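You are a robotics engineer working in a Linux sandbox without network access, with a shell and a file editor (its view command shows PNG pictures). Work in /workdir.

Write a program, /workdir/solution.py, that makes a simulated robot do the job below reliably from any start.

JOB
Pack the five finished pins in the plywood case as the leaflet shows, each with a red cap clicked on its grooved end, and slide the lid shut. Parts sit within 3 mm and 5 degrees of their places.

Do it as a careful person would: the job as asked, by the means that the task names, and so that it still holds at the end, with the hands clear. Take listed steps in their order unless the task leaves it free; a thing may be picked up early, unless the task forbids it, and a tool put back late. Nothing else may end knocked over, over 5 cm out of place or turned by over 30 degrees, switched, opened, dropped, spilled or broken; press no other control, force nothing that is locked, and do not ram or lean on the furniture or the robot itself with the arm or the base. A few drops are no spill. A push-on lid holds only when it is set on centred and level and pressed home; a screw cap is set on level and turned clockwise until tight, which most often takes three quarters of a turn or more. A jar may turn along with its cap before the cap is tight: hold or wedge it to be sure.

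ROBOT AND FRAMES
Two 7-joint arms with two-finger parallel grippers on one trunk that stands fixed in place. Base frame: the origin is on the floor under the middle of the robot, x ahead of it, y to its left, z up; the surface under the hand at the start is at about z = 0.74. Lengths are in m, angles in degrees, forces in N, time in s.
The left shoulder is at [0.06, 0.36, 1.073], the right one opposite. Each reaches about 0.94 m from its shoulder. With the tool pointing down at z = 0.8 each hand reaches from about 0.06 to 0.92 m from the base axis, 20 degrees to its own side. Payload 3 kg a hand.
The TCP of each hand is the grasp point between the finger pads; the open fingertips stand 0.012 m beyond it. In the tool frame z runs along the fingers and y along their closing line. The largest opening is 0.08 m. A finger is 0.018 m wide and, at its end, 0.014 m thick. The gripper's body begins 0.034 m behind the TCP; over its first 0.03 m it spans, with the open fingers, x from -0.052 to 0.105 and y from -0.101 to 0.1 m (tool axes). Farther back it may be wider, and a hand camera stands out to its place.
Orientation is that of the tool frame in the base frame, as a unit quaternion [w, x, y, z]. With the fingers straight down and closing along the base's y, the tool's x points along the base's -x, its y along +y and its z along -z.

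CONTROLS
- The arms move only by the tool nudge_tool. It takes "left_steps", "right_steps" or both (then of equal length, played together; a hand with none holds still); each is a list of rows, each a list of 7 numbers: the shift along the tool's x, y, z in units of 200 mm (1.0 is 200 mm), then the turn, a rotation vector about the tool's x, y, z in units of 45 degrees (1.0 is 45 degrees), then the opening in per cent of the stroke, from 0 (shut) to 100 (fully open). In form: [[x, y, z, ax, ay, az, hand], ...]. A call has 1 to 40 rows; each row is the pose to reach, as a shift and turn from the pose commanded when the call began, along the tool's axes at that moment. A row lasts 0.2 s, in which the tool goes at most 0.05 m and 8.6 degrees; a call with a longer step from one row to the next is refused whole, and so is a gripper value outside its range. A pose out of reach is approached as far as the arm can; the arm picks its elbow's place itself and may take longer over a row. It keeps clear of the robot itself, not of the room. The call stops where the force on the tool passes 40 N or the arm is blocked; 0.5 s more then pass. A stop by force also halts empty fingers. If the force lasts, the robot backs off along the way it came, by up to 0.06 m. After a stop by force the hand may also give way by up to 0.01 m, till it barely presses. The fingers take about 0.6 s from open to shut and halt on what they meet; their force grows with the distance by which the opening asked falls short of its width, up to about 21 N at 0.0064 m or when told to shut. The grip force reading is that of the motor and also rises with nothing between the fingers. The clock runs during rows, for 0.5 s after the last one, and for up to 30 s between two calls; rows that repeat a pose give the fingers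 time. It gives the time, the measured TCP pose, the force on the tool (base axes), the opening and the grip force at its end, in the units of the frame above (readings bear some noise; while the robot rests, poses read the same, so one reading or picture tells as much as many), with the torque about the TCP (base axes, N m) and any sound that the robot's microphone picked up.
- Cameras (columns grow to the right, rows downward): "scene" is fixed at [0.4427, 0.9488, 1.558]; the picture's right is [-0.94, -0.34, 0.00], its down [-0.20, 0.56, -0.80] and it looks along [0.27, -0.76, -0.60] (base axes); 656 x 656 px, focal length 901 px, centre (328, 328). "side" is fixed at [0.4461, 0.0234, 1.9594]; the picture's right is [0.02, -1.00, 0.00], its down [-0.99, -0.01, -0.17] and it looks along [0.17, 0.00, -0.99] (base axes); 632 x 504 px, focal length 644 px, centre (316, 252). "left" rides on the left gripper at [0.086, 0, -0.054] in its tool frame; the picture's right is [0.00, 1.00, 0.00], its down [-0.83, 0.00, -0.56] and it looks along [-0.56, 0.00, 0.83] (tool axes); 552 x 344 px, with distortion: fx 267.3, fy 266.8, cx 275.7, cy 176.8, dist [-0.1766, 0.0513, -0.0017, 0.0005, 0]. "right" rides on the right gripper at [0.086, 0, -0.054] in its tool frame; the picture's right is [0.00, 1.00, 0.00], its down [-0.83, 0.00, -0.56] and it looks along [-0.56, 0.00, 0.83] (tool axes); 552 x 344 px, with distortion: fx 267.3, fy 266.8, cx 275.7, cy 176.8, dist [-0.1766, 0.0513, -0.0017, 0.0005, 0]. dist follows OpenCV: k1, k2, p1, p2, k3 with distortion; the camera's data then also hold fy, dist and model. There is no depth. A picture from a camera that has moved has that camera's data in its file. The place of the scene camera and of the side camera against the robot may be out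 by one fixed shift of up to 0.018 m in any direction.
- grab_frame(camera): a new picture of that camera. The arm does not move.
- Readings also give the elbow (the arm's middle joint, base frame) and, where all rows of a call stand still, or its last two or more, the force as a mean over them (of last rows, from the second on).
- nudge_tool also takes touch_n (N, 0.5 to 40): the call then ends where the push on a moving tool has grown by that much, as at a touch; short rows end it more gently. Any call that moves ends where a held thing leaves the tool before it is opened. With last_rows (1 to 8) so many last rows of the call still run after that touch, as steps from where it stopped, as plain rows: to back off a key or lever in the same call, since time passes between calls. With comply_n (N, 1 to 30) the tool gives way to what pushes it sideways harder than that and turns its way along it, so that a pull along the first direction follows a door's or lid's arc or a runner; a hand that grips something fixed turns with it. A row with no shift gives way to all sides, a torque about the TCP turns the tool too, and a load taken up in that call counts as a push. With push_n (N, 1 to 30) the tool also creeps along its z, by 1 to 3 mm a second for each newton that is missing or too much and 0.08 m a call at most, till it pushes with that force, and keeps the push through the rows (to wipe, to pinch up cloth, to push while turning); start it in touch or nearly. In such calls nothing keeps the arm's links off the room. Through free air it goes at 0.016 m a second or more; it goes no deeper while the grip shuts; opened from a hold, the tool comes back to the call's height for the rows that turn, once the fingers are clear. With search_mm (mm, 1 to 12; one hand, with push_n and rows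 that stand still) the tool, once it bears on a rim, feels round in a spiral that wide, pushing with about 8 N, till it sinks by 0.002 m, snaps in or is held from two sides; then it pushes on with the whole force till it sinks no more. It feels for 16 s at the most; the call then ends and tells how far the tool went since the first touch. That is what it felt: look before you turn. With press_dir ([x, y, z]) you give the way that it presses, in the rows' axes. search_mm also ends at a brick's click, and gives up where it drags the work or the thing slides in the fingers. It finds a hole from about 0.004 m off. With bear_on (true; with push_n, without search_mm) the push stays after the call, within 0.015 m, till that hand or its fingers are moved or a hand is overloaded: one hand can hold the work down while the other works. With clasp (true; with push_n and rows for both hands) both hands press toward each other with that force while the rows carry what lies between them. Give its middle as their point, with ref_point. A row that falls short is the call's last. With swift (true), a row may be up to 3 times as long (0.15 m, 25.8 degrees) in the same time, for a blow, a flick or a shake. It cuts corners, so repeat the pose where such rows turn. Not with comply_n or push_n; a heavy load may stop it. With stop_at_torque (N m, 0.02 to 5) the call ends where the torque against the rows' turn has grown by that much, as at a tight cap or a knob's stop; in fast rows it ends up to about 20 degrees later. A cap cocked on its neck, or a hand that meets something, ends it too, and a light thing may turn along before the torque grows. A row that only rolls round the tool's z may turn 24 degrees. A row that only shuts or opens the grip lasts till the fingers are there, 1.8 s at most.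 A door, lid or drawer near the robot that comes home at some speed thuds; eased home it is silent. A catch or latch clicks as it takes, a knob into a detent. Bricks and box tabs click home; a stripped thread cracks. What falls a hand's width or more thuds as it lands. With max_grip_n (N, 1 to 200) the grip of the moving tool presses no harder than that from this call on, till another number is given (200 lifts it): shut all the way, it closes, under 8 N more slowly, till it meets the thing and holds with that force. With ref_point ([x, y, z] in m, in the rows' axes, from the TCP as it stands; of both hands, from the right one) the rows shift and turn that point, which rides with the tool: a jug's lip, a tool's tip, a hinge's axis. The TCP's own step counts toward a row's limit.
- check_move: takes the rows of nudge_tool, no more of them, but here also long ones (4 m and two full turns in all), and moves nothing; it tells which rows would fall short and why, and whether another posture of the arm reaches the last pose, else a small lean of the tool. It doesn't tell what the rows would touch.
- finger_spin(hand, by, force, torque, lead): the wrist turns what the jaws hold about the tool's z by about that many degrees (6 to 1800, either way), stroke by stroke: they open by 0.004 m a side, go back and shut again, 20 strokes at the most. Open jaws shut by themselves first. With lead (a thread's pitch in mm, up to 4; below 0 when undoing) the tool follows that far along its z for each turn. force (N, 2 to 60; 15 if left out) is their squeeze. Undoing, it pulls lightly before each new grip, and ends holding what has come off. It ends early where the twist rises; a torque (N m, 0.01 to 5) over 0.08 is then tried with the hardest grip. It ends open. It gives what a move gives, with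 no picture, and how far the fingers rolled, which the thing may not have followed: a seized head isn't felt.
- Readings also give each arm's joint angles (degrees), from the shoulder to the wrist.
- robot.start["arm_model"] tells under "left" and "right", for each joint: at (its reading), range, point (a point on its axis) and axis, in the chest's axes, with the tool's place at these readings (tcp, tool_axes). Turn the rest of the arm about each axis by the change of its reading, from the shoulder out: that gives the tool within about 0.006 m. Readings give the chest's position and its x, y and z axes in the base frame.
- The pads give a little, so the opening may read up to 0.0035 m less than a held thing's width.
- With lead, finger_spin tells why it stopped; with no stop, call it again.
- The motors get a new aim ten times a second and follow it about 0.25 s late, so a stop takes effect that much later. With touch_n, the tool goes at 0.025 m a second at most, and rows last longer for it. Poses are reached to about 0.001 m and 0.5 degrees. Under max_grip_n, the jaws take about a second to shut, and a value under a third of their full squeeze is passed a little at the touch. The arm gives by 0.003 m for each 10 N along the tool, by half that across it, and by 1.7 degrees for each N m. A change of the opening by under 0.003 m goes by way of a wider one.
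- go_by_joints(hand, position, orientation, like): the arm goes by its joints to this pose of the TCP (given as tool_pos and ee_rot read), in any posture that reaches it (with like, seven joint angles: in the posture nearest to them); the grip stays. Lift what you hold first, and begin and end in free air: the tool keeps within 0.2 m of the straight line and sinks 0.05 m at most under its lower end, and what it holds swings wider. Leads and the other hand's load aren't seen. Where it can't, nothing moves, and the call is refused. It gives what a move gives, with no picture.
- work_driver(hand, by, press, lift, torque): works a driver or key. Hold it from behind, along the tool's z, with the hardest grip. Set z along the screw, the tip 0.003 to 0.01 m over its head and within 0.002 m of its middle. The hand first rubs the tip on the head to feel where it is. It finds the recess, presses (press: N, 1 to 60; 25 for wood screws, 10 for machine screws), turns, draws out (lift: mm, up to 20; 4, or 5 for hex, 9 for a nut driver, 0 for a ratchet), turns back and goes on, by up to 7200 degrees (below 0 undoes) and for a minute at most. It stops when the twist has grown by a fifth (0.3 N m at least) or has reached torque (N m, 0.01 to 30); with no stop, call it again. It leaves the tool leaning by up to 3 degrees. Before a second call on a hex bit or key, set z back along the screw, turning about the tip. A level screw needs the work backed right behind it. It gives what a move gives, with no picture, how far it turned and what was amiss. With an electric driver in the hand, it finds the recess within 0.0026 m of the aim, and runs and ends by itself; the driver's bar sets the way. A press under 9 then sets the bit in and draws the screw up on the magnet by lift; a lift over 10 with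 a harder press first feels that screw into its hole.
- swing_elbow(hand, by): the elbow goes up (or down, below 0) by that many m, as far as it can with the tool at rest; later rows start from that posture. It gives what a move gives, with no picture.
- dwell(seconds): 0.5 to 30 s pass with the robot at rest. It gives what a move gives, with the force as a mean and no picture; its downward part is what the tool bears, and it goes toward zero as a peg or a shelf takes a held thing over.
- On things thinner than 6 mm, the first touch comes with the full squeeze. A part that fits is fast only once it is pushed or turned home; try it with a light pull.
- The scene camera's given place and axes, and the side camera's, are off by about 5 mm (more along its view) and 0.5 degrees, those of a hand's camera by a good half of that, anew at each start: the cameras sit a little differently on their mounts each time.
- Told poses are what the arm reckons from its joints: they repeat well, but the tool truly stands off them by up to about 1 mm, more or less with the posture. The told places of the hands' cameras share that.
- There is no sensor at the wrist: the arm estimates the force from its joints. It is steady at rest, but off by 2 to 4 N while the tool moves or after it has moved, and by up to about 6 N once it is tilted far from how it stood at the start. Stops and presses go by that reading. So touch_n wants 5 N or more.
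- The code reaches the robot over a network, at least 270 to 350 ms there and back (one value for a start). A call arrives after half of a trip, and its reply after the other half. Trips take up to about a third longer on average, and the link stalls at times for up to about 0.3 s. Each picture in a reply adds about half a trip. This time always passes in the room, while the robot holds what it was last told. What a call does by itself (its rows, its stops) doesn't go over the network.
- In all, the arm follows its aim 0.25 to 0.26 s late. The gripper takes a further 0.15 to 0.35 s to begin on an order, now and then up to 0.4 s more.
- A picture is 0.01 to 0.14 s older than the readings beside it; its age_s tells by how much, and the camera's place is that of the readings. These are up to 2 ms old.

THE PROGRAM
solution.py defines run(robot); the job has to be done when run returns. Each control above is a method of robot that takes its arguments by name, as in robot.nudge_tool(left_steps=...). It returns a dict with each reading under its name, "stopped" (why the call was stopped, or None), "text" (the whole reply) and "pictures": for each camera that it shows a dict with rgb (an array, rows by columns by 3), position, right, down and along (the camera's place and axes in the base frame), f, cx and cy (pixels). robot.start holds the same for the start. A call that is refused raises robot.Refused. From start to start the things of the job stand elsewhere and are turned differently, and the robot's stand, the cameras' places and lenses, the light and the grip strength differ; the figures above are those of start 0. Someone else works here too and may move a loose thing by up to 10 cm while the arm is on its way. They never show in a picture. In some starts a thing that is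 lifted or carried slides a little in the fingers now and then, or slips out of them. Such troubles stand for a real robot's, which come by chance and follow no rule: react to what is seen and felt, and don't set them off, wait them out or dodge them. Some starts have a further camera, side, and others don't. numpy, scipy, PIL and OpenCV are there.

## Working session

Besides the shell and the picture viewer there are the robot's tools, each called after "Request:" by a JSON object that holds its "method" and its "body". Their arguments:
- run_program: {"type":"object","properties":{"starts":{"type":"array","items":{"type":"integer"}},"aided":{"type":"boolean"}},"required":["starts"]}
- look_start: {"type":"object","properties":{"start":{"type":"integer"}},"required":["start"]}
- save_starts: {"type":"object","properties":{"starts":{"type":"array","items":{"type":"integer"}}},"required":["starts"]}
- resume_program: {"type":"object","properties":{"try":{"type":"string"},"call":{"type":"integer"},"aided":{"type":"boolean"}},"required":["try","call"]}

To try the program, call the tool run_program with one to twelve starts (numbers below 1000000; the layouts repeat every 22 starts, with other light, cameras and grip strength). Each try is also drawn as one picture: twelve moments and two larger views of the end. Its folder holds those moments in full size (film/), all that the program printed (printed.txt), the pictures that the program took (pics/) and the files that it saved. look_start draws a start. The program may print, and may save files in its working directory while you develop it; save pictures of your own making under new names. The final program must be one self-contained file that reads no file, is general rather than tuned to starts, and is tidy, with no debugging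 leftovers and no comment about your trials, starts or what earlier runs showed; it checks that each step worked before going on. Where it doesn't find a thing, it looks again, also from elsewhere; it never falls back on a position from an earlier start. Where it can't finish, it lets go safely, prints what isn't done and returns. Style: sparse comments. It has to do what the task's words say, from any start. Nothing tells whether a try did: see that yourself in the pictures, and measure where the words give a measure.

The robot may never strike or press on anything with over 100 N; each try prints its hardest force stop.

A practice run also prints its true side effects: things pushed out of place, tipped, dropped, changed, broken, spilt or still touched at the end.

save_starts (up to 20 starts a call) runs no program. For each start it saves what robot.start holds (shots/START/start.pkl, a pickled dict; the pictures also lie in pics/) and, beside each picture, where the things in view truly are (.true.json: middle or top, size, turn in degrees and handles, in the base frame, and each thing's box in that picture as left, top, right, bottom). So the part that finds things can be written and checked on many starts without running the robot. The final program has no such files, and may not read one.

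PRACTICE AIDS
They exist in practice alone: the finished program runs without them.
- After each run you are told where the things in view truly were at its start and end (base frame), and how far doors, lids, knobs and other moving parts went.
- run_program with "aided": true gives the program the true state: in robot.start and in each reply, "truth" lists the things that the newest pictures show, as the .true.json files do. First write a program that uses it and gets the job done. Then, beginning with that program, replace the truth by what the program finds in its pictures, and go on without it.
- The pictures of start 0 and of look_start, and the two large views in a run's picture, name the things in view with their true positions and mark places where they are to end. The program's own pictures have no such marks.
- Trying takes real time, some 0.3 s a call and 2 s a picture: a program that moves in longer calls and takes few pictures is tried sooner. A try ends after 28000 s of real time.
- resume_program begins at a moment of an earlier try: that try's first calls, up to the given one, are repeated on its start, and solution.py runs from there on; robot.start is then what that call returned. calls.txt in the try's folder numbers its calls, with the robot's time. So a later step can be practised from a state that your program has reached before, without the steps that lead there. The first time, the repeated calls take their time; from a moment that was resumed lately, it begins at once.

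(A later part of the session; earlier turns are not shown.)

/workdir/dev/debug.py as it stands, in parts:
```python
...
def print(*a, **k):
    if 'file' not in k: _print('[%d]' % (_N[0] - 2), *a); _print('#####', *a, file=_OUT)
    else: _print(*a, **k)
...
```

View /workdir/runs/048_start254/film.png

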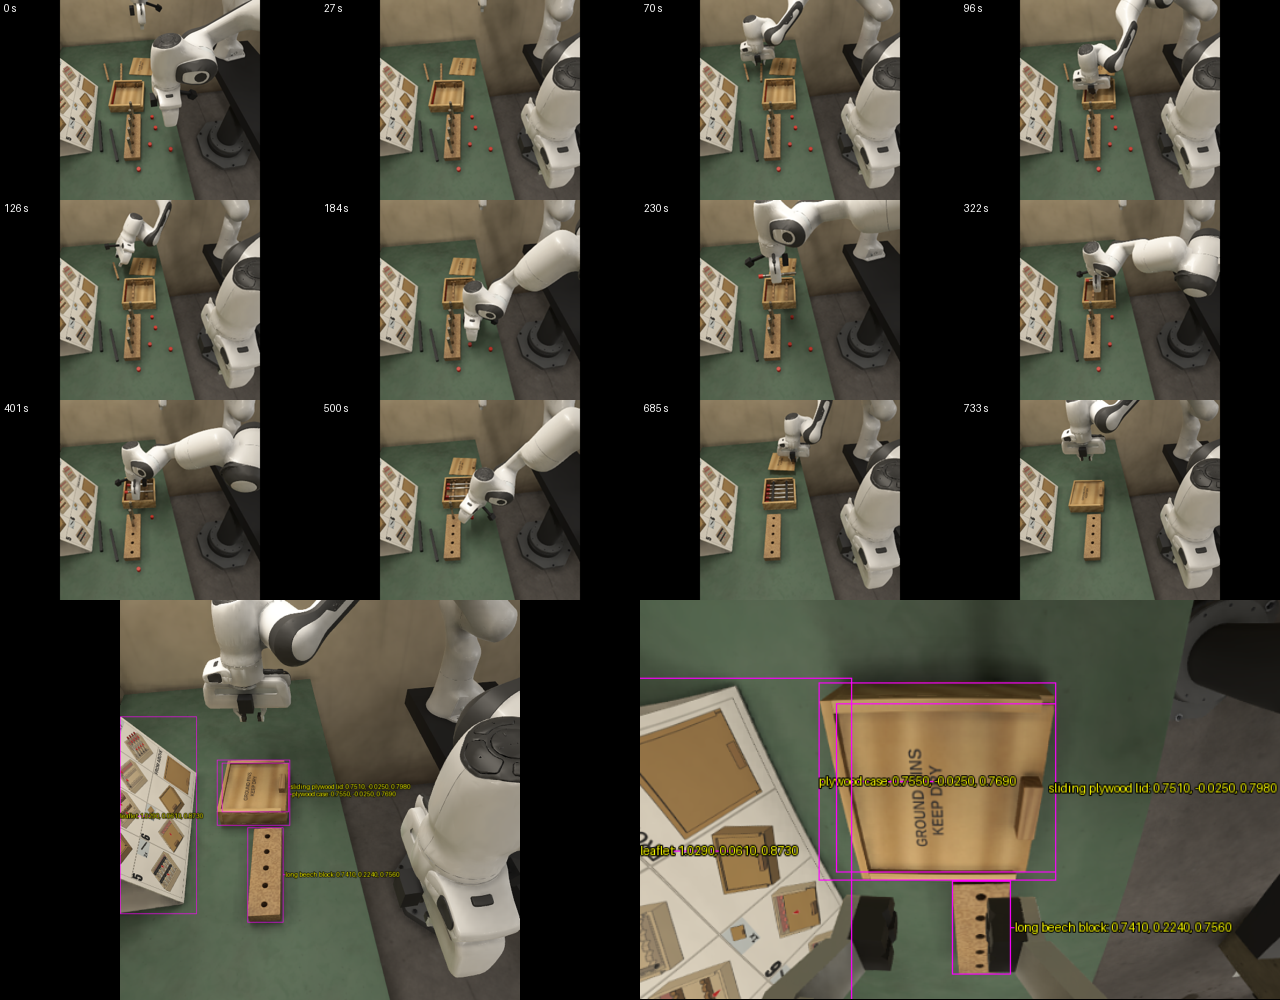

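```bash
cd /workdir; ls runs/048_start244; cat src/b_shapes.py; sed -n 1,75p src/g_plans.py
```

```text
calls.txt
film
film.png
log.pkl
pics
printed.txt
snap.pkl
solution.py
trace.txt
# ---------------------------------------------------------------- the parts

class Shape:
    """Straight edges, turned outlines (radius, height) about z, and the convex solids behind them."""

    def __init__(self, size, solids, lines=(), turned=(), spacing=2.0, plain=0.07):
        self.size, self.turned, self.plain = np.array(size, float), turned, plain
        self.planes = [np.unique(ConvexHull(s).equations.round(6), axis=0) for s in solids]
        self.spacing, self.cloud = spacing, np.unique(np.concatenate([self.skin(s) for s in solids]), axis=0)
        self.edges = [self.along(a, b) for line in lines for a, b in zip(line, line[1:])]
        self.hull = np.concatenate([*solids, *[drum(radius, [z]) for profile in turned for radius, z in profile]])
        self.middle = shift(z=size[2] / 2)

    def along(self, a, b):
        a, b = np.array(a, float), np.array(b, float)
        count = max(1, int(np.linalg.norm(b - a) / self.spacing))
        points = a + (np.arange(1, count + 1) / (count + 1))[:, None] * (b - a)
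        return points, np.tile(unit(b - a), (count, 1))

    def rims(self, profile, eye):
        angle = np.radians(np.arange(0, 360, 9))
        out = np.stack([np.cos(angle), np.sin(angle), 0 * angle], 1)
        facing, distance = np.arctan2(eye[1], eye[0]), np.hypot(eye[0], eye[1])
        for (r0, z0), (r1, z1), (r2, z2) in zip(profile, profile[1:], profile[2:]):
            ring = r1 * out + [0, 0, z1]
            below = ((eye - ring) * ((z1 - z0) * out + [0, 0, r0 - r1])).sum(1) > 0
            above = ((eye - ring) * ((z2 - z1) * out + [0, 0, r1 - r2])).sum(1) > 0
            yield ring[below != above], np.cross([0, 0, 1], out)[below != above]
            if r1 == r2 < distance:
                for side in facing + np.array([-1, 1]) * np.arccos(r1 / distance):
                    x, y = r1 * np.cos(side), r1 * np.sin(side)
                    yield self.along((x, y, z1), (x, y, z2))

    def hides(self, points, eye):
        return np.any([pierced(points, eye, planes) for planes in self.planes], axis=0)

    def gap(self, points):
        """About how far the nearest of the points is outside the shape."""
        return min((points @ planes[:, :3].T + planes[:, 3]).max(1).min() for planes in self.planes)

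    def outline(self, eye):
        """Points on the edges that the eye sees, their directions and the edge each is on."""
        edges = self.edges + [rim for profile in self.turned for rim in self.rims(profile, eye)]
        points, directions = (np.concatenate(part) for part in zip(*edges))
        edge = np.concatenate([np.full(len(e[0]), k) for k, e in enumerate(edges)])
        seen = ~self.hides(points, eye)
        return points[seen], directions[seen], edge[seen]

    def wire(self, count=72):
        """Some edge points and their directions: of all edges, or of a turned shape as seen along x."""
        edges = self.outline(np.array([200, 0, self.size[2] / 2]))[:2] if self.turned else map(np.concatenate, zip(*self.edges))
        return [part[np.linspace(0, len(part) - 1, count).astype(int)] for part in edges]

    def skin(self, solid):
        """Points on a solid's top, or all over it if the shape is slim enough to fall over."""
        spans = [np.linspace(a, b, int((b - a) / 10.5) + 2) for a, b in zip(np.min(solid, 0), np.max(solid, 0))]
        return grid(*spans[:2], spans[2] if self.size[0] < 20 else spans[2][-1:]).reshape(-1, 3)


def loop(x, y, z):
    return [(x[0], y[0], z), (x[1], y[0], z), (x[1], y[1], z), (x[0], y[1], z), (x[0], y[0], z)]


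def posts(x, y, z):
    return [[(a, b, z[0]), (a, b, z[1])] for a in x for b in y]


def drum(radius, z):
    return [(radius * np.cos(a), radius * np.sin(a), h) for a in np.arange(12) * np.pi / 6 for h in z]


FLOOR, LEDGE, RIM = 6.0, 46.2, 58.0
INNER_X, INNER_Y, SLOT_X, PITCH = 79.25, 85.25, 38.0, 32.0
PIN_LEVEL, PIN_FOOT, PIN_LENGTH, CAPPED_LENGTH, HOLE_PITCH = 26.5, 8.0, 150.0, 153.0, 45.0
HANDLE_X, PLATE, HANDLE_TOP = -71.5, 4.0, 24.0


def case_shape(rim_only=False):
    x, y = INNER_X, INNER_Y
    solids = [corners((-88, 88), (-95, 95), (0, FLOOR)), corners((-88, -x), (-95, 95), (0, LEDGE)),
              corners((x, 88), (-95, 95), (0, RIM))]
    rim, lower = [], [loop((-x, x), (-y, y), FLOOR)]
    for s in (-1, 1):
        solids += [corners((-88, 88), (s * y, s * 95), (0, LEDGE)), corners((-76, 88), (s * y, s * 95), (52.2, RIM)),
                   corners((-76, 88), (s * 90.5, s * 95), (0, RIM))]
        solids += [corners((c - 12.4, c + 12.4), (s * 78.7, s * y), (0, 44)) for c in (-SLOT_X, SLOT_X)]
        rim.append([(x, 0, RIM), (x, s * y, RIM), (-76, s * y, RIM), (-76, s * 95, RIM), (88, s * 95, RIM), (88, 0, RIM)])
        lower += [[(-x, 0, LEDGE), (-x, s * y, LEDGE), (x, s * y, LEDGE)],
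                  [(-88, 0, LEDGE), (-88, s * 95, LEDGE), (-88, s * 95, 0)], [(88, s * 95, 0), (88, s * 95, RIM)]]
    return Shape((176, 190, RIM), solids, rim if rim_only else rim + lower, spacing=2.5)


def comb_shape(teeth, back, **options):
    """A comb with the tips of its teeth and its back at those heights."""
    root, ends = teeth + 8 * np.sign(back - teeth), [(84.5, back), (-84.5, back)]
    edge = [(-84.5, teeth), *[(y + 8 * k, teeth if k else root) for y in PITCH * np.arange(-2, 3) for k in (-1, 0, 1)],
            (84.5, teeth)]
    solids = [[(x, y, z) for x in (-6, 6) for y, h in pair for z in (back, h)] for pair in zip(edge, edge[1:])]
    lines = [[(x, y, z) for y, z in edge + ends + edge[:1]] for x in (-6, 6)]
    lines += [[(-6, y, z), (6, y, z)] for y, z in edge + ends]
    solids.append(corners((-6, 6), (-84.5, 84.5), (back, root)))
    return Shape((12, 169, max(teeth, back)), solids, lines, spacing=1.5, **options)


def block_shape():
    x, y = (-35, 35), (-115, 115)
    lines = [loop(x, y, 32)] + posts(x, y, (0, 32)) + [[(x[0], end, 0), (x[1], end, 0)] for end in y]
    return Shape((70, 230, 32), [corners(x, y, (0, 32))], lines, spacing=2.5)


def lid_shape():
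    x, y = (HANDLE_X - 8, HANDLE_X + 8), (-27.5, 27.5)
    plate = [(-83.5, -89.5), (77.5, -89.5), (83.5, -86.5), (83.5, 86.5), (77.5, 89.5), (-83.5, 89.5), (-83.5, -89.5)]
    solids = [[(*p, z) for p in plate for z in (0, PLATE)], corners(x, y, (0, HANDLE_TOP))]
    lines = [[(*p, PLATE) for p in plate], loop(x, y, HANDLE_TOP)] + posts(x, y, (PLATE, HANDLE_TOP))
    return Shape((167, 179, PLATE), solids, lines)


def cap_profile(z):
    return [(0, z), (8.5, z), (8.5, z + 16.5), (7.0, z + 18), (0, z + 18)]


PIN_PROFILE = [(0, 0), (5, 0), (6, 1), (6, PIN_LENGTH - 1), (5, PIN_LENGTH), (0, PIN_LENGTH)]
SHAPES = {
    'case': case_shape(),
    'rim': case_shape(rim_only=True),
    'beech comb': comb_shape(20, 0),
    'black comb': comb_shape(0, 17, plain=0.045),
    'block': block_shape(),
    'lid': lid_shape(),
    'cap': Shape((17, 17, 18), [drum(7.0, (0.5, 17.5))], turned=[cap_profile(0)], spacing=1.0),
    'pin': Shape((12, 12, PIN_LENGTH), [drum(5.0, (1, 149))], turned=[PIN_PROFILE]),
    'capped pin': Shape((17, 17, CAPPED_LENGTH), [drum(5.0, (1, 149)), drum(8.3, (135.2, 151))],
                        turned=[PIN_PROFILE, cap_profile(CAPPED_LENGTH - 18)], spacing=1.5),
}
FINGER_CORNERS = np.r_[corners((-11, 11), (-0.5, 17), (-7, 14)), corners((-13, 13), (8, 29), (-45, -18))]
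FINGER = Shape((0, 0, 0), [FINGER_CORNERS])


# ---------------------------------------------------------------- plans

Hold = namedtuple('Hold', 'cost tool opening load')
Grasp = namedtuple('Grasp', 'merit arm thing hold')
HOOK_DEPTH, HOOK_GAP, SKEW_PULL = 6.5, 2.5, 32.0
PIN_GRIP = shift(z=7) @ turn(y=90) @ shift(z=-82)
BY_END, AWKWARD = 1.5 * PITCH, 40.0


def across(arm, x, y, z):
    """The tool pointing down, closing along x, with its camera on the arm's own side."""
    return shift(x, y, z) @ turn(z=-90 * arm.sign) @ DOWN


def comb_load(arm, kind, offset=PITCH / 2, side=0):
    shape = SHAPES[kind]
    width, height = shape.size[[2, 0] if side % 180 else [0, 2]]
    grip = inv(shape.middle @ turn(y=side) @ across(arm, 0, offset * arm.sign, height / 2 + 2))
    return Load(kind, grip, width, not side and offset != BY_END, bool(side) and offset == BY_END)


def leaned(load, lean):
    """The load with the hand leaning along it, about the lower edge of the fingertips."""
    edge, slight = shift(9.5 * np.sign(lean), 0, 12), abs(lean) < 15
    return Load(load.kind, edge @ turn(y=lean) @ inv(edge) @ load.grip, load.width, load.handy and slight, load.pass_on and slight)


def holds(arm, kind):
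    """Ways to hold a thing, with the open tool's pose in its frame."""
    if kind == 'cap':
        for yaw, side, opening in product(range(-180, 180, 15), (0, 12, -12, *range(30, 331, 15)), (38, 27)):
            tool = shift(z=9) @ turn(z=yaw) @ turn(y=side) @ DOWN @ shift(z=-8)
            cost = abs(yaw + 15) / 60 + abs(side) / 3 if side < 15 else 15 + side / 5
            yield Hold(cost + 2 * (opening < 30), tool, opening, Load(kind, inv(tool), 17.0, side < 15 and arm.sign > 0))
    elif kind == 'capped pin':
        for flip, slide, lean in product((0, 180), (0, 7, 14, -14, 28, -28, 42), (0, 12, -12, -30, -42)):
            load = leaned(Load(kind, turn(z=flip) @ shift(x=slide) @ PIN_GRIP, 12.0, not flip and 0 <= slide <= 14), lean)
            for roll, opening in product((0, 9, -9, 18, -18, 30, -30), (34, 24, 19)):
                cost = 10 * (not load.handy) + abs(slide - 5) / 5 + abs(lean) / 5 + abs(roll) / 6 + (34 - opening) / 5
                yield Hold(cost, turn(z=roll) @ inv(load.grip), opening, load)
    elif kind in SEATS:
        for side, offset, lean in product((0, 90, -90, 180), (PITCH / 2, BY_END, -PITCH / 2), (0, -30, -42)):
            load = leaned(comb_load(arm, kind, offset, side), lean)
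            cost = AWKWARD - lean / 5 if lean else 15 + 15 * (offset != BY_END) if side else 5 * (offset < 0) + 16 * (offset == BY_END)
            for flip, roll, wider in product((0, 180), (0, 4, -4, 8, -8), (20, 9)):
                tool = turn(z=flip) @ inv(load.grip) @ moved(ORIGIN, (0, 0, 0, roll, 0, 0), shift(z=8))
                yield Hold(cost + abs(roll) / 3 + 2 * (wider < 10), tool, load.width + wider, load)
    else:
        x, z, opening, width = {'case': (-83.6, 48, 32, 8.75), 'lid': (HANDLE_X, 20, 40, 16.0)}[kind]
        yield Hold(0, across(arm, x, 0, z), opening, Load(kind, inv(across(arm, x, 0, z)), width))


@lru_cache(None)
def ranked_holds(arm, kind):
    return sorted(holds(arm, kind), key=lambda hold: hold.cost)


def best_grasp(arm, thing, obstacles, shunned=()):
    """The roomiest grasp in reach, or None. Tool poses that have failed are shunned."""
    best = None
    for hold in ranked_holds(arm, thing.kind):
        if best and 10 - hold.cost <= best.merit:
            break
        tool = thing.pose @ hold.tool
        if abs(tool[2, 1]) > 0.5 or not arm.reaches(tool) or over_table(tool, hold.opening) < 0.5:
            continue
        room = min(clearance(tool @ shift(z=-back), hold.opening, obstacles) for back in (0, 20))
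        merit = min(room, 10) - hold.cost - 6 * sum(np.all(gaps(tool, pose) < 8) for pose in shunned)
        if room > 1 and (not best or merit > best.merit):
            best = Grasp(merit, arm, thing, hold)
    return best


def pin_release(y):
    """Where a pin is let go. By the walls the hand leans inward, and the pin rolls down the notch."""
```

```bash
cd /workdir && grep -n "def pin_seat" -B12 -A16 src/f_bench.py; python3 - <<'EOF'
import numpy as np
data = {
244:((0.75,-0.03,-82),[(0.741,0.033),(0.759,-0.094),(0.746,0.002),(0.755,-0.062),(0.75,-0.03)]),
245:((0.785,-0.041,-85),[(0.776,0.023),(0.786,-0.104),(0.778,-0.009),(0.784,-0.072),(0.781,-0.04)]),
246:((0.78,-0.031,-86),[(0.775,0.033),(0.782,-0.095),(0.777,0.001),(0.78,-0.063),(0.778,-0.031)]),
247:((0.754,-0.015,-82),[(0.742,0.048),(0.761,-0.079),(0.747,0.016),(0.756,-0.047),(0.752,-0.016)]),
248:((0.797,-0.046,-89),[(0.794,0.018),(0.795,-0.11),(0.795,-0.014),(0.795,-0.078),(0.794,-0.046)]),
249:((0.754,0.006,-82),[(0.743,0.068),(0.759,-0.059),(0.747,0.037),(0.755,-0.027),(0.752,0.005)]),
250:((0.779,-0.043,-81),[(0.766,0.02),(0.787,-0.107),(0.771,-0.012),(0.781,-0.075),(0.777,-0.044)]),
251:((0.819,-0.003,-91),[(0.818,0.061),(0.815,-0.067),(0.817,0.029),(0.815,-0.035),(0.816,-0.003)]),
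252:((0.79,-0.033,-91),[(0.792,0.031),(0.79,-0.097),(0.792,-0.001),(0.791,-0.065),(0.791,-0.033)]),
253:((0.789,-0.022,-106),[(0.806,0.039),(0.77,-0.084),(0.797,0.008),(0.779,-0.053),(0.788,-0.023)]),
254:((0.755,-0.025,-98),[(0.763,0.038),(0.746,-0.089),(0.758,0.006),(0.75,-0.057),(0.754,-0.026)]),
255:((0.785,-0.021,-122),[(0.82,0.033),(0.752,-0.075),(0.802,0.007),(0.769,-0.048),(0.785,-0.021)]),
}
allx=[]
for s,((x,y,a),pins) in data.items():
    t=np.radians(a+90); ex=np.array([np.cos(t),np.sin(t)]); ey=np.array([-np.sin(t),np.cos(t)])
    d=(np.array(pins)-[x,y])*1000
    print(s,np.round(d@ex,1),np.round(d@ey,1)); allx+=list(d@ex)
print(np.mean(allx),np.std(allx))
EOF
```

```text
1-# ---------------------------------------------------------------- what is where
2-
3:def pin_seat(y):
4-    return shift(-76, y, PIN_LEVEL) @ turn(y=90) @ turn(z=180)
5-
6-
7-KIT = {'case': 1, 'block': 1, 'lid': 1, 'beech comb': 2, 'black comb': 2, 'cap': 5, 'capped pin': 5}
8-HOLES, NOTCHES = HOLE_PITCH * np.arange(2, -3, -1), PITCH * np.array([2, -2, 1, -1, 0])
9-SEATS = {'beech comb': FLOOR, 'black comb': 27.0}
10-# The parts in the leaflet's order, with their poses in the case's frame.
11-LID = Thing('lid', shift(INNER_X - 83.5, 0, LEDGE))
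12-SEATING = [*[Thing('beech comb', shift(x, 0, SEATS['beech comb'])) for x in (SLOT_X, -SLOT_X)],
13-           *[Thing('capped pin', pin_seat(y)) for y in NOTCHES],
14-           *[Thing('black comb', shift(x, 0, SEATS['black comb'])) for x in (SLOT_X, -SLOT_X)], LID]
15-# How a packed part is fitted, and how far it may seem off its seat: along and about its own axes.
16-Check = namedtuple('Check', 'give spans limits least')
17-COMB_CHECK = Check((0.3, 0.7, 6, 4, 0.5, 0.2), (0, 0, 8, 6, 0, 0), (3, 3, 2.2, 2.2, 5, 5), 0.55)
18-CHECKS = {'beech comb': COMB_CHECK, 'black comb': COMB_CHECK,
19-          'capped pin': Check((1, 2, 4, 1, 1, 0), (0, 0, 5, 0, 0, 0), (2.5, 2.5, 4.5, 3, 3, 9), 0.55),
244 [-0.1  0.   0.5  0.5  0. ] [ 63.6 -64.6  32.2 -32.4   0. ]
245 [-3.4 -4.5 -4.2 -3.7 -3.9] [ 64.5 -62.8  32.5 -30.8   1.3]
246 [-0.5 -2.5 -0.8 -2.2 -2. ] [ 64.2 -64.   32.1 -31.9   0.1]
247 [-3.1 -2.  -2.6 -2.5 -2.1] [ 64.1 -64.4  31.7 -32.   -0.7]
248 [-1.9 -3.1 -1.4 -2.6 -3. ] [ 64.  -64.   32.  -32.    0.1]
249 [-2.3 -4.1 -2.6 -3.6 -2.1] [ 62.9 -65.1  31.7 -32.8  -0.7]
250 [-3.  -2.1 -3.1 -3.  -2.1] [ 64.3 -64.5  31.9 -31.9  -0.7]
251 [-2.1 -2.9 -2.6 -3.4 -3. ] [ 64.  -64.1  32.  -32.1  -0.1]
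252 [0.9 1.1 1.4 1.6 1. ] [ 64. -64.  32. -32.   0.]
253 [-0.5 -1.2 -0.6 -1.1 -0.7] [ 63.3 -64.8  31.  -32.6  -1.2]
254 [-0.8 -0.  -1.3 -0.5 -0.9] [ 63.5 -64.6  31.1 -32.4  -1.1]
255 [ 1.1  0.6 -0.4  0.7  0. ] [ 64.3 -63.3  32.8 -31.4   0. ]
-1.5434383658314423 1.597455744551759
```

```bash
cd /workdir && sed -n 19,117p src/f_bench.py; cat dev/debug.py
```

```text
          'capped pin': Check((1, 2, 4, 1, 1, 0), (0, 0, 5, 0, 0, 0), (2.5, 2.5, 4.5, 3, 3, 9), 0.55),
          'lid': Check((6, 1, 1, 0.5, 0.5, 0.5), (8, 0, 0, 0, 0, 0), (2.5, 3, 3, 3, 3, 3), 0.65)}


class Bench:
    """The loose things, the pins left in the block and the parts packed in the case."""

    def __init__(self):
        self.loose, self.packed, self.drawn, self.capped = [], [], 0, False

    def all(self, kind):
        return [thing for thing in self.loose if thing.kind == kind]

    def one(self, kind):
        return self.all(kind)[0]

    def todo(self):
        return [part for part in SEATING if part not in self.packed]

    def hole(self, number):
        return self.one('block').pose @ shift(0, HOLES[number], PIN_FOOT)

    def pins(self):
        return [Thing('capped pin' if self.capped and k == self.drawn else 'pin', self.hole(k))
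                for k in range(self.drawn, len(HOLES)) if self.all('block')]

    def around(self, thing=None):
        contents = [Thing(part.kind, case.pose @ part.pose) for case in self.all('case') for part in self.packed if part is not thing]
        return [other for other in self.loose if other is not thing] + self.pins() + contents

    def cloud(self, thing=None):
        return np.concatenate([np.zeros((0, 3))] + [other.cloud() for other in self.around(thing)])

    def level(self, start, end):
        """A height at which a hand clears everything between two poses."""
        points = self.cloud()
        way = np.linspace(start[:2, 3], end[:2, 3], 12)
        near = np.linalg.norm(points[:, None, :2] - way, axis=2).min(1) < 150
        return points[near, 2].max(initial=TABLE) + 60

    def missing(self, kind):
        """How many of a kind are not accounted for, with both hands empty."""
        in_use = {'cap': self.drawn + self.capped, 'capped pin': len(HOLES) - self.drawn}.get(kind, 0)
        return KIT[kind] - in_use - sum(thing.kind == kind for thing in self.loose + self.packed)

    def collect(self, shot, table, kinds):
        for kind in filter(self.missing, kinds):
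            self.loose += find(shot, table, kind, (740, shot.pose[1, 3] / 2), 380, self.around())[:self.missing(kind)]

    def confirm(self, arm, thing, slack=4.0, shot=None):
        """Correct a thing's place by a picture; a Setback if it is not there or thereabouts."""
        shot, least = shot or arm.look(), SEARCHES[thing.kind].least
        held = [arm.held()] if arm.load else []
        seen = [refit(shot, thing, slack, self.around(thing) + held)]
        if seen[0].score < least + 0.2 and thing.stands():
            seen += find(shot, arm.table, thing.kind, thing.pose[:2, 3], 120, [t for t in self.loose if t is not thing])[:1]
        best = max(seen, key=lambda found: found.score)
        if best.score < least:
            raise Setback(f'the {thing.kind} is not where it was', thing)
        fallen_cap = thing.kind == 'cap' and not thing.stands()
        thing.pose = right_way_round([shot], best.pose, self.around(thing)) if fallen_cap else best.pose

    def offset(self, shots, part):
        """How far a part is seen off its seat in the case; far off if it is not seen there."""
        check, seat, middle = CHECKS[part.kind], self.one('case').pose @ part.pose, part.shape.middle
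        seen = fit(shots, part.kind, seat, check.give, check.spans, middle, self.around(part))
        return untwist(inv(seat @ middle) @ seen.pose @ middle) if seen.score > check.least else np.full(6, np.inf)

    def sits(self, shots, part):
        if part.kind == 'lid':
            # Under the lid only its rim tells where the case is.
            case = self.one('case')
            rim = refit(shots[0], Thing('rim', case.pose), 6, [])
            if rim.score < 0.85:
                return False
            case.pose = rim.pose
        return bool(np.all(np.abs(self.offset(shots, part)) < CHECKS[part.kind].limits))

    def claim(self, shots, kind):
        """Enter a missing part that is seen in its seat, back in its hole or on its pin. False if there is none."""
        for part in self.todo()[:1]:
            if part.kind == kind and self.sits(shots, part):
                self.packed.append(part)
                return True
        if kind == 'capped pin' and not self.capped:
            pin = fit(shots, kind, self.hole(self.drawn - 1), (1, 1, 1, 1.5, 1.5, 0), (0, 0, 0, 2, 2, 0), others=self.around())
            if pin.score > 0.7:
                self.drawn, self.capped = self.drawn - 1, True
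                return True
        if kind == 'cap' and self.pins() and not self.capped:
            home = self.hole(self.drawn) @ shift(z=CAPPED_LENGTH - 18)
            cap = fit(shots, kind, home @ shift(z=7), (2, 2, 6, 3, 3, 0), (2, 2, 8, 0, 0, 0), others=self.loose)
            if cap.score > SEARCHES[kind].least:
                self.capped = bool(cap.pose[2, 3] < home[2, 3] + 1.5)
                self.loose += [] if self.capped else [Thing(kind, squared(kind, cap.pose))]
                return True
        return False




import pickle as _pk, sys as _sys, time as _time
np.set_printoptions(precision=1, suppress=True, linewidth=220)
_LOG = []; _OUT = open('trace.txt', 'w'); _N = [0]; _SNAP = {}; _JOB = [None]
def _where(depth=2):
    f = _sys._getframe(depth); names = []
    while f and len(names) < 3:
        n = f.f_code.co_name
        if not n.startswith(('_', '<')) and n not in ('move', 'play', 'go_by_joints', 'read', 'work', 'pack_next', 'look_from', 'refit'): names.append(n)
        f = f.f_back
    return '<'.join(names)
def note(*a):
    print(*a, file=_OUT); _OUT.flush()
def _show(p): return np.r_[p[:3, 3] - [0, 0, TABLE], untwist(p)[3:]]
_read, _look, _fit = Arm.read, Arm.look, fit
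def _r(self, reply):
    _N[0] += 1
    try: _read(self, reply)
    finally:
        y, l = self.yaw_and_lean(self.tool)
        note('%3d %5.1f' % (_N[0] - 2, reply['time_s']), self.side[0], _where(), self.tool[:3, 3] - [0, 0, TABLE], 'yaw %.1f' % y, l[:2], 'w %.1f' % self.opening,
             'F', np.array(reply[self.side + '_contact_force']), 'q', *self.joints.round().astype(int), self.heard, (self.stopped or '')[:130])
def _state(job):
    b = job.bench
    return dict(loose=[(t.kind, t.pose, t.score) for t in b.loose], packed=[SEATING.index(p) for p in b.packed], drawn=b.drawn, capped=b.capped, home=job.home,
                leads={k: list(v) for k, v in job.leads.items()}, arms=[(a.mount, a.table, a.jaws, a.load and (a.load.kind, a.load.grip, a.load.width, a.load.handy, a.load.pass_on)) for a in (job.left, job.right)])
def _l(self):
    before = self.tool; shot = _look(self); _N[0] += 1
    shot.number = _N[0] - 2
    _LOG.append(dict(n=shot.number, side=self.side, opening=self.opening, mount=self.mount, table=self.table, truth=_TRUTH[0], where=_where(), fits=[],
                     state=_JOB[0] and _state(_JOB[0])))
    shot.entry = _LOG[-1]
    note('%3d LOOK' % shot.number, self.side[0], _where(), 'drift', untwist(inv(before) @ self.tool)[:3])
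    return shot
_TRUTH = [None]
def _p(self):
    r = self.robot.grab_frame(camera=self.side); _TRUTH[0] = r.get('truth'); return r['pictures'][self.side]
Arm.picture = _p
_NAMES = {'case': ('case', 29), 'lid': ('lid', 12), 'beech comb': ('beech', 10), 'black comb': ('black', 8.5), 'cap': ('cap', 9), 'pin': ('pin', 75), 'capped pin': ('pin', 75)}
def _true(t):
    if not _TRUTH[0] or t.kind not in _NAMES: return ''
    name, h = _NAMES[t.kind]; c = apply(t.pose, (0, 0, h))
    T = [o for o in _TRUTH[0] if name in o['name']]
    if not T: return ''
    o = min(T, key=lambda o: np.linalg.norm(1000 * np.array(o['centre']) - c))
    return 'ERR %s tilt %s/%.0f' % (c - 1000 * np.array(o['centre']), o['tilt'], np.degrees(np.arccos(t.pose[2, 2].clip(-1, 1)))) + ('' if 'pin' in t.kind or t.kind == 'cap' else ' yaw %.1f' % (heading(t.pose) - o['yaw'] - 90))
def _tell(shots, t, guess, ab=np.eye(4)):
    for shot in shots:
        if hasattr(shot, 'entry'): shot.entry['fits'].append((t.kind, t.pose, t.score))
    note('      fit', _where(3), t.kind, _show(t.pose), 'd', untwist(inv(guess @ ab) @ t.pose @ ab), '%.2f' % t.score, _true(t))
    return t
def fit(shots, kind, guess, give, spans=None, about=ORIGIN, others=()):
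    t = _fit(shots, kind, guess, give, spans, about, others)
    f = _sys._getframe(1)
    if {f.f_code.co_name, f.f_back.f_code.co_name} & {'fit_held', 'refit', 'find_stray'}: return t
    return _tell(shots, t, guess, about)
_fit_held, _refit, _find_stray = fit_held, refit, find_stray
def fit_held(shot, kind, grip):
    t, s = _fit_held(shot, kind, grip)
    return _tell([shot], t, shot.tool @ grip, inv(grip) @ shift(z=4)), s
def refit(shot, thing, slack, others):
    return _tell([shot], _refit(shot, thing, slack, others), thing.pose, thing.shape.middle)
def find_stray(shots, table, kind, place, known):
    t0 = _time.time(); t = _find_stray(shots, table, kind, place, known)
    shots[-1].entry['stray'] = (kind, place, [(k.kind, k.pose) for k in known])
    note('      STRAY', kind, np.array(place), 'found' if t else 'none', '%.0fs' % (_time.time() - t0))
    return t and _tell(shots, t, t.pose)
Arm.read, Arm.look = _r, _l
_init, _next, _draw_back = Job.__init__, Job.pack_next, Job.draw_back
def _i(self, robot):
    _init(self, robot); _JOB[0] = self
    s = globals().get('RESUME')
    if s:
        s = _pk.loads(s); b = self.bench; _N[0] += s['n']
        b.loose, b.packed, b.drawn, b.capped, self.home, self.leads = [Thing(*t) for t in s['loose']], [SEATING[k] for k in s['packed']], s['drawn'], s['capped'], s['home'], s['leads']
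        for a, (mount, table, jaws, load) in zip((self.left, self.right), s['arms']):
            a.mount, a.table, a.jaws, a.load = mount, table, jaws, load and Load(*load[:3], *(load[3:] if len(load) > 4 else ()))
def _n(self):
    _SNAP[_N[0] - 2] = dict(_state(self), n=_N[0] - 2); note('      SNAP', _N[0] - 2, self.bench.todo()[0].kind, len(self.bench.packed))
    _next(self)
Job.__init__, Job.pack_next = _i, _n
_tackle, _hunt = Handler.tackle, Scout.hunt
def _snap(self, why):
    _SNAP[_N[0] - 2] = dict(_state(self), n=_N[0] - 2); note('      SNAP', _N[0] - 2, why)
def _t(self, things):
    if not things[0].stands(): _snap(self, 'tackle ' + things[0].kind)
    return _tackle(self, things)
def _h(self, kind):
    _snap(self, 'hunt ' + kind); return _hunt(self, kind)
Handler.tackle, Scout.hunt = _t, _h
_print = print
def print(*a, **k):
    if 'file' not in k: _print('[%d]' % (_N[0] - 2), *a); _print('#####', *a, file=_OUT)
    else: _print(*a, **k)
_run = run
def run(robot):
    try: _run(robot)
    finally: _pk.dump(_LOG, open('log.pkl', 'wb')); _pk.dump(_SNAP, open('snap.pkl', 'wb'))
```

```bash
cd /workdir && cat src/h_job.py
```

```text
# ---------------------------------------------------------------- moving about and looking

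# Hand poses for looking: x, y toward the arm's own side, height, yaw toward that side.
CASE_VIEWS = [(660, 20, 290, 0), (740, 110, 230, 75), (790, 150, 230, 145)]
TABLE_VIEWS = [(800, 330, 260, 90), (545, 240, 280, 0), (660, 20, 290, 0), (760, 260, 290, 10), (600, 330, 260, 90),
               (700, 400, 300, 50), (700, 200, 260, 150)]
TABLE_PATCHES = [(x, y, TABLE + 30) for y in (100, -100, 300, -300, 480, -480) for x in (620, 840)]
SIDE_POSTURE, LAYING_POSTURE = (-35, 55, 40, 105, 135, 50, -25), (22, 60, 13, 70, -15, 51, -142)
REST_POSTURE, SWING_LEVEL = (0, -10, 0, 135, 0, 55, 0), TABLE + 290


class Scout:
    def __init__(self, robot):
        self.left, self.right, self.bench = Arm(robot, 'left'), Arm(robot, 'right'), Bench()
        self.sides = {self.left: ('block', 'black comb', 'cap', 'capped pin'), self.right: ('case', 'lid', 'beech comb')}
        self.leads = {kind: [] for kind in KIT}

    def other(self, arm):
        return self.left if arm is self.right else self.right

    def arm_for(self, kind):
        return self.left if kind in self.sides[self.left] else self.right

    def park(self, arm):
        if apart(arm.tool, arm.rest) > 10 and not arm.wound_up():
            arm.travel(arm.rest, TABLE + 280)
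        if arm.wound_up():
            arm.rise(SWING_LEVEL)
            arm.swing(arm.rest, REST_POSTURE, 1 + (apart(arm.tool, arm.rest) > 50))

    def upright(self, arm):
        if arm.tool[2, 2] > -0.5:
            arm.rise(SWING_LEVEL)
            arm.swing(at((690, 100, SWING_LEVEL), pitched(0, 0)), LAYING_POSTURE)

    def go(self, arm, goal, level=None):
        self.park(self.other(arm))
        if arm.wound_up():
            self.park(arm)
        arm.travel(goal, level or self.bench.level(arm.tool, goal))

    def look_from(self, arm, tool, level=None):
        if not arm.load:
            arm.jaws = 80.0
        self.go(arm, tool, level)
        return arm.look()

    def view(self, arm, x, y, height, yaw):
        return self.look_from(arm, on_table(x, arm.sign * y, -arm.sign * yaw) @ shift(z=height) @ DOWN, TABLE + 225)

    def calibrate(self, arm):
        shots = [self.view(arm, *view) for view in CASE_VIEWS]
        for shot in shots:
            for seen in find(shot, arm.table, 'case', (760, 0), 300)[:1]:
                mount, case, scatter = calibrate(shots, seen.pose)
                if case.score > 0.65 and scatter < 0.6:
                    arm.mount = mount
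                    self.bench.loose = [thing for thing in self.bench.loose if thing.kind != 'case'] + [case]
                    return
        raise Setback('the case is not plain to see')

    def survey(self, arm, kinds):
        for view in TABLE_VIEWS:
            if any(map(self.bench.missing, kinds)):
                self.bench.collect(self.view(arm, *view), arm.table, kinds)

    def doubt(self, thing):
        """Note that a part has to be looked for anew; the case and the block are looked for at once."""
        bench, kind = self.bench, thing.kind
        thing = thing if kind in STRAYS else bench.one(kind)
        bench.loose = [other for other in bench.loose if other is not thing]
        if kind in STRAYS:
            self.leads[kind] = [(*thing.middle()[:2, 3], TABLE + 30)] + self.leads[kind][:1]
            return
        try:
            self.survey(self.arm_for(kind), [kind])
            self.survey(self.other(self.arm_for(kind)), [kind])
        finally:
            bench.loose += [thing] * bench.missing(kind)

    def review(self, shots, parts=()):
        """Whether those packed parts, and the packed pins in plain view, sit in their places."""
        bench, before = self.bench, len(self.bench.packed)
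        for part in list(bench.packed):
            there = Thing(part.kind, bench.one('case').pose @ part.pose)
            axis = apply(there.pose, [(6, 0, z) for z in range(5, 150, 10)])
            plain = part.kind == 'capped pin' and any(shot.sees(axis, bench.around(part)).mean() > 0.7 for shot in shots)
            if (plain or part in parts) and not bench.sits(shots, part):
                bench.packed.remove(part)
                self.doubt(there)
        return len(bench.packed) == before

    def look_round(self, place, height):
        """Three pictures of a place from different sides, from no lower than the height."""
        arm, shots = self.left if place[1] > -30 else self.right, []
        for yaw in (0, 75, 150):
            tools = [on_table(min(place[0], 850), place[1], -arm.sign * yaw) @ shift(-0.22 * h, 0, h) @ DOWN
                     for h in range(height, 331, 15)]
            tool = next(tool for tool in map(arm.within_reach, tools) if clearance(tool, 80, self.bench.cloud()) > 40)
            shots.append(self.look_from(arm, tool, max(tool[2, 3], self.bench.level(arm.tool, tool))))
        for thing in self.bench.loose:
            if np.hypot(*thing.pose[:2, 3] - place[:2]) < 250:
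                with suppress(Setback):
                    self.bench.confirm(arm, thing, 6, max(shots, key=lambda shot: shot.sees(thing.cloud()).mean()))
        return shots, arm.table

    def hunt(self, kind):
        """Look for a missing part where it was last, then all over the table: from afar first, then closely."""
        bench = self.bench
        for place in self.leads[kind] + TABLE_PATCHES:
            seen = find_stray(*self.look_round(place, 260), kind, place, bench.around())
            if seen or place in self.leads[kind]:
                place = (*seen.middle()[:2, 3], place[2]) if seen else place
                shots, table = self.look_round(place, 135)
                if not bench.claim(shots, kind):
                    seen = find_stray(shots, table, kind, place, bench.around())
                    if not seen:
                        continue
                    bench.loose.append(seen)
                return self.review(shots)
        raise Impasse(f'a {kind} is nowhere to be seen')

    def account(self):
        """Find whatever is not accounted for."""
        for arm, kinds in self.sides.items():
            if arm.mount is ORIGIN:
                self.calibrate(arm)
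                self.survey(arm, kinds)
        if self.bench.missing('block'):
            self.survey(self.right, ['block'])
            self.survey(self.left, ['block'])
        if self.bench.missing('block'):
            raise Impasse('the block with the pins is nowhere to be seen')
        for kind in STRAYS:
            while self.bench.missing(kind) > 0:
                self.hunt(kind)


# ---------------------------------------------------------------- taking and putting down

class Handler(Scout):
    def __init__(self, robot):
        super().__init__(robot)
        self.tools, self.home, self.shunned = work_tools(self.left, self.right), None, []

    def choose_grasp(self, things):
        arm = self.arm_for(things[0].kind)
        grasps = [best_grasp(hand, thing, self.bench.cloud(thing), self.shunned)
                  for thing in things for hand in ([arm] if thing.stands() and thing.pose[1, 3] * arm.sign > 0 else self.sides)]
        return max(filter(None, grasps), key=lambda grasp: grasp.merit + 12 * (grasp.arm is arm), default=None)

    def grasp(self, arm, thing):
        """Look at a thing from just above it and close the fingers on it."""
        for _ in range(4):
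            grasp = best_grasp(arm, thing, self.bench.cloud(thing), self.shunned)
            if not grasp:
                raise Setback(f'the {thing.kind} cannot be grasped where it is')
            before, arm.jaws = thing.pose, grasp.hold.opening
            self.go(arm, thing.pose @ grasp.hold.tool @ shift(z=-50))
            self.bench.confirm(arm, thing, 6)
            if apart(before, thing.pose) < 4:
                break
        else:
            raise Setback(f'the {thing.kind} does not stay where it is', thing)
        tool = thing.pose @ grasp.hold.tool
        try:
            arm.move(tool @ shift(z=-28))
            if not arm.move(tool, step=5, touch=10):
                raise Setback(f'the fingers met something by the {thing.kind}')
            arm.close_on(copy(grasp.hold.load))
        except Setback as setback:
            self.shunned.append(tool)
            raise Setback(str(setback), thing) from None
        if not arm.load.handy:
            self.shunned.append(tool)

    def take(self, arm, thing):
        self.grasp(arm, thing)
        self.bench.loose.remove(thing)
        self.lift(arm)

    def lift(self, arm):
        if arm.load.kind == 'lid':
            case = self.bench.one('case').pose
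            x, y, z = (inv(case) @ arm.held().pose)[:3, 3]
            if -163 < x < 15 and abs(y) < 8 and abs(z - LEDGE) < 4:
                arm.move(case @ shift(x=-166 - x) @ inv(case) @ arm.tool, step=5, touch=20)
        arm.move(arm.within_reach(raised(arm.tool, 40)), step=20)

    def check_load(self, arm, shot):
        """Measure how the load sits between the fingers."""
        seen, slips = fit_held(shot, arm.load.kind, arm.load.grip)
        if seen.score < SLIPS[seen.kind].least:
            raise Setback(f'the {seen.kind} is not plain to see in the fingers')
        arm.load.grip = inv(arm.tool) @ seen.pose
        if np.any(slips > (13, 4.5, 8)):
            raise Setback(f'the {seen.kind} has shifted in the fingers')

    def put_down(self, arm, case_goal=None):
        tool = free_spot(self.bench, arm, self.bench.one('case').pose if case_goal is None else case_goal)
        self.go(arm, raised(tool, 20))
        arm.move(raised(tool, -0.5), step=4, touch=8)
        part = Thing(arm.load.kind, squared(arm.load.kind, tool @ arm.load.grip, 12))
        arm.let_go(10)
        self.bench.loose.append(part)
        if part.kind == 'cap' and not part.stands():
            self.doubt(part)

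    def hand_over(self, giver):
        """Pass a comb that is held from its side or from below to the other hand."""
        taker, kind = self.other(giver), giver.load.kind
        giving, taking, load = meeting(giver, taker)
        self.go(giver, giving, giving[2, 3] + 40)
        taker.jaws = load.width + 24
        taker.travel(taking @ shift(z=-55), TABLE + 280)
        seen = fit([taker.look()], kind, giver.held().pose, (2, 4, 2, 3, 1, 3), (3, 8, 3, 0, 0, 0), SHAPES[kind].middle)
        if seen.score > SEARCHES[kind].least:
            taking = seen.pose @ inv(giver.held().pose) @ taking
        taker.move(taking @ shift(z=-28))
        if not taker.move(taking, step=5, touch=10):
            raise Setback(f'the fingers met something by the {kind}')
        taker.close_on(load)
        giver.let_go(24, 60)
        self.park(giver)
        return taker

    def rake(self, bar):
        """Draw a bar that is out of reach nearer with the tips of the open fingers. False if there is no way."""
        arm, bench = self.left if bar.middle()[1, 3] > 0 else self.right, self.bench
        plan = rake_plan(arm, bar, bench)
        if plan:
            self.look_from(arm, shift(-45, 0, 65) @ hook(bar, *plan[:3]))
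            bench.confirm(arm, bar, 6)
            plan = rake_plan(arm, bar, bench)
        if not plan:
            return False
        along, skew, pitch, move = plan
        start = hook(bar, along, skew, pitch, HOOK_GAP)
        arm.move(shift(-20, 0, 50) @ start, raised(start, 22))
        if not arm.move(start, step=5, touch=8):
            raise Setback(f'the fingers met something behind the {bar.kind}', bar)
        if skew:
            arm.move(hook(bar, along, skew, pitch, -SKEW_PULL), step=4, touch=20)
        else:
            way = [hook(dragged(bar, slid(ORIGIN, move, t)), along, 0, pitch + t * (30 - pitch)) for t in (0, 0.3, 0.6, 1)]
            arm.move(*way, step=5, touch=20)
        bar.pose = dragged(bar, move).pose
        arm.move(shift(2, 0, 3) @ arm.tool, raised(arm.tool, 50), shift(-45, 0, 70) @ arm.tool, step=20)
        bench.confirm(arm, bar, 8)
        return True

    def drag(self, thing):
        """Slide a thing out into the open with the shut fingers bearing on it. False if there is no way."""
        plan = drag_plan(self.sides, thing, self.bench)
        if not plan:
            return False
        arm, start, slide = plan
        arm.jaws = 0.0
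        self.go(arm, raised(start, 25))
        self.doubt(thing)
        if not arm.move(raised(start, -6), step=3, touch=6):
            arm.move(shift(*slide) @ arm.tool, step=6, push_n=8, press_dir=(-arm.tool[2, :3]).tolist())
            self.doubt(Thing(thing.kind, shift(*slide) @ thing.pose))
        arm.move(arm.within_reach(raised(arm.tool, 40)), step=20)
        return True

    def tackle(self, things):
        """Take one of the things, or move one to where it can be taken. False if there is no way."""
        grasp, nearest = self.choose_grasp(things), min(things, key=lambda thing: thing.middle()[0, 3])
        if (not grasp or grasp.hold.cost > AWKWARD) and self.rake(nearest):
            return True
        if not grasp:
            return self.drag(nearest)
        self.take(grasp.arm, grasp.thing)
        return True

    def fetch(self, kind):
        """Get a part into a hand as it has to be held for packing; returns that arm. What has fallen comes first."""
        for _ in range(10):
            self.account()
            things = self.bench.all(kind)
            groups = [[thing for thing in things if thing.stands() == stands] for stands in (False, True)]
            if not any(map(self.tackle, filter(None, groups))):
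                raise Setback(f'no {kind} can be grasped where it is', *things[:1])
            for arm in [arm for arm in self.sides if arm.load]:
                while arm.load.pass_on:
                    arm = self.hand_over(arm)
                if arm.load.handy:
                    return arm
                self.put_down(arm)
        raise Setback(f'no {kind} can be grasped as it has to be')

    def bring_case(self):
        """Slide the case to where both arms reach all of it."""
        arm, case = self.right, self.bench.one('case')
        for _ in range(4):
            if workable(self.bench, self.tools, case.pose, 8):
                return case
            goal, blockers = work_place(self.bench, self.tools)
            for thing in blockers:
                grasp = self.choose_grasp([thing])
                if not grasp:
                    raise Setback(f"the {thing.kind} cannot be taken out of the case's way", thing)
                self.take(grasp.arm, thing)
                self.put_down(grasp.arm, goal)
            before = case.pose
            self.grasp(arm, case)
            if apart(before, case.pose) < 10 or not in_the_way([t for t in self.bench.loose if t is not case], case.pose, goal):
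                self.home = case.pose if self.home is None else self.home
                arm.move(raised(arm.holding(goal), 0.5), step=12)
                case.pose = goal
            arm.let_go(20)
            arm.move(case.pose @ across(arm, -30, 0, 130))
            self.bench.confirm(arm, case, 12)
        raise Setback('the case does not stay within reach')

    def hover(self, arm, thing, over):
        """Hold the load over a thing and measure both; over() gives the tool's pose."""
        for _ in range(3):
            before = thing.pose
            self.go(arm, over())
            shot = arm.look()
            self.check_load(arm, shot)
            self.bench.confirm(arm, thing, 4, shot)
            if thing.kind == 'case' and not workable(self.bench, self.tools, thing.pose, 14):
                raise Setback('the case is out of reach')
            if apart(before, thing.pose) < 6:
                return shot
        raise Setback(f'the {thing.kind} does not stay where it is', thing)

    def draw_back(self):
        """Bring the hands clear. They keep a part that they hold."""
        for arm in sorted(self.sides, key=lambda arm: bool(arm.load)):
            if arm.tool[2, 3] < TABLE + 220:
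                if arm.load and arm.load.kind != 'case':
                    self.lift(arm)
                else:
                    arm.let_go(10 if arm.jaws == 0 else 0, 30)
                arm.rise(TABLE + 225)
            self.upright(arm)
            if arm.at_a_limit():
                arm.swing(arm.rest, REST_POSTURE, 1)

    def empty_hands(self):
        for arm in self.sides:
            if arm.load:
                self.put_down(arm)
```

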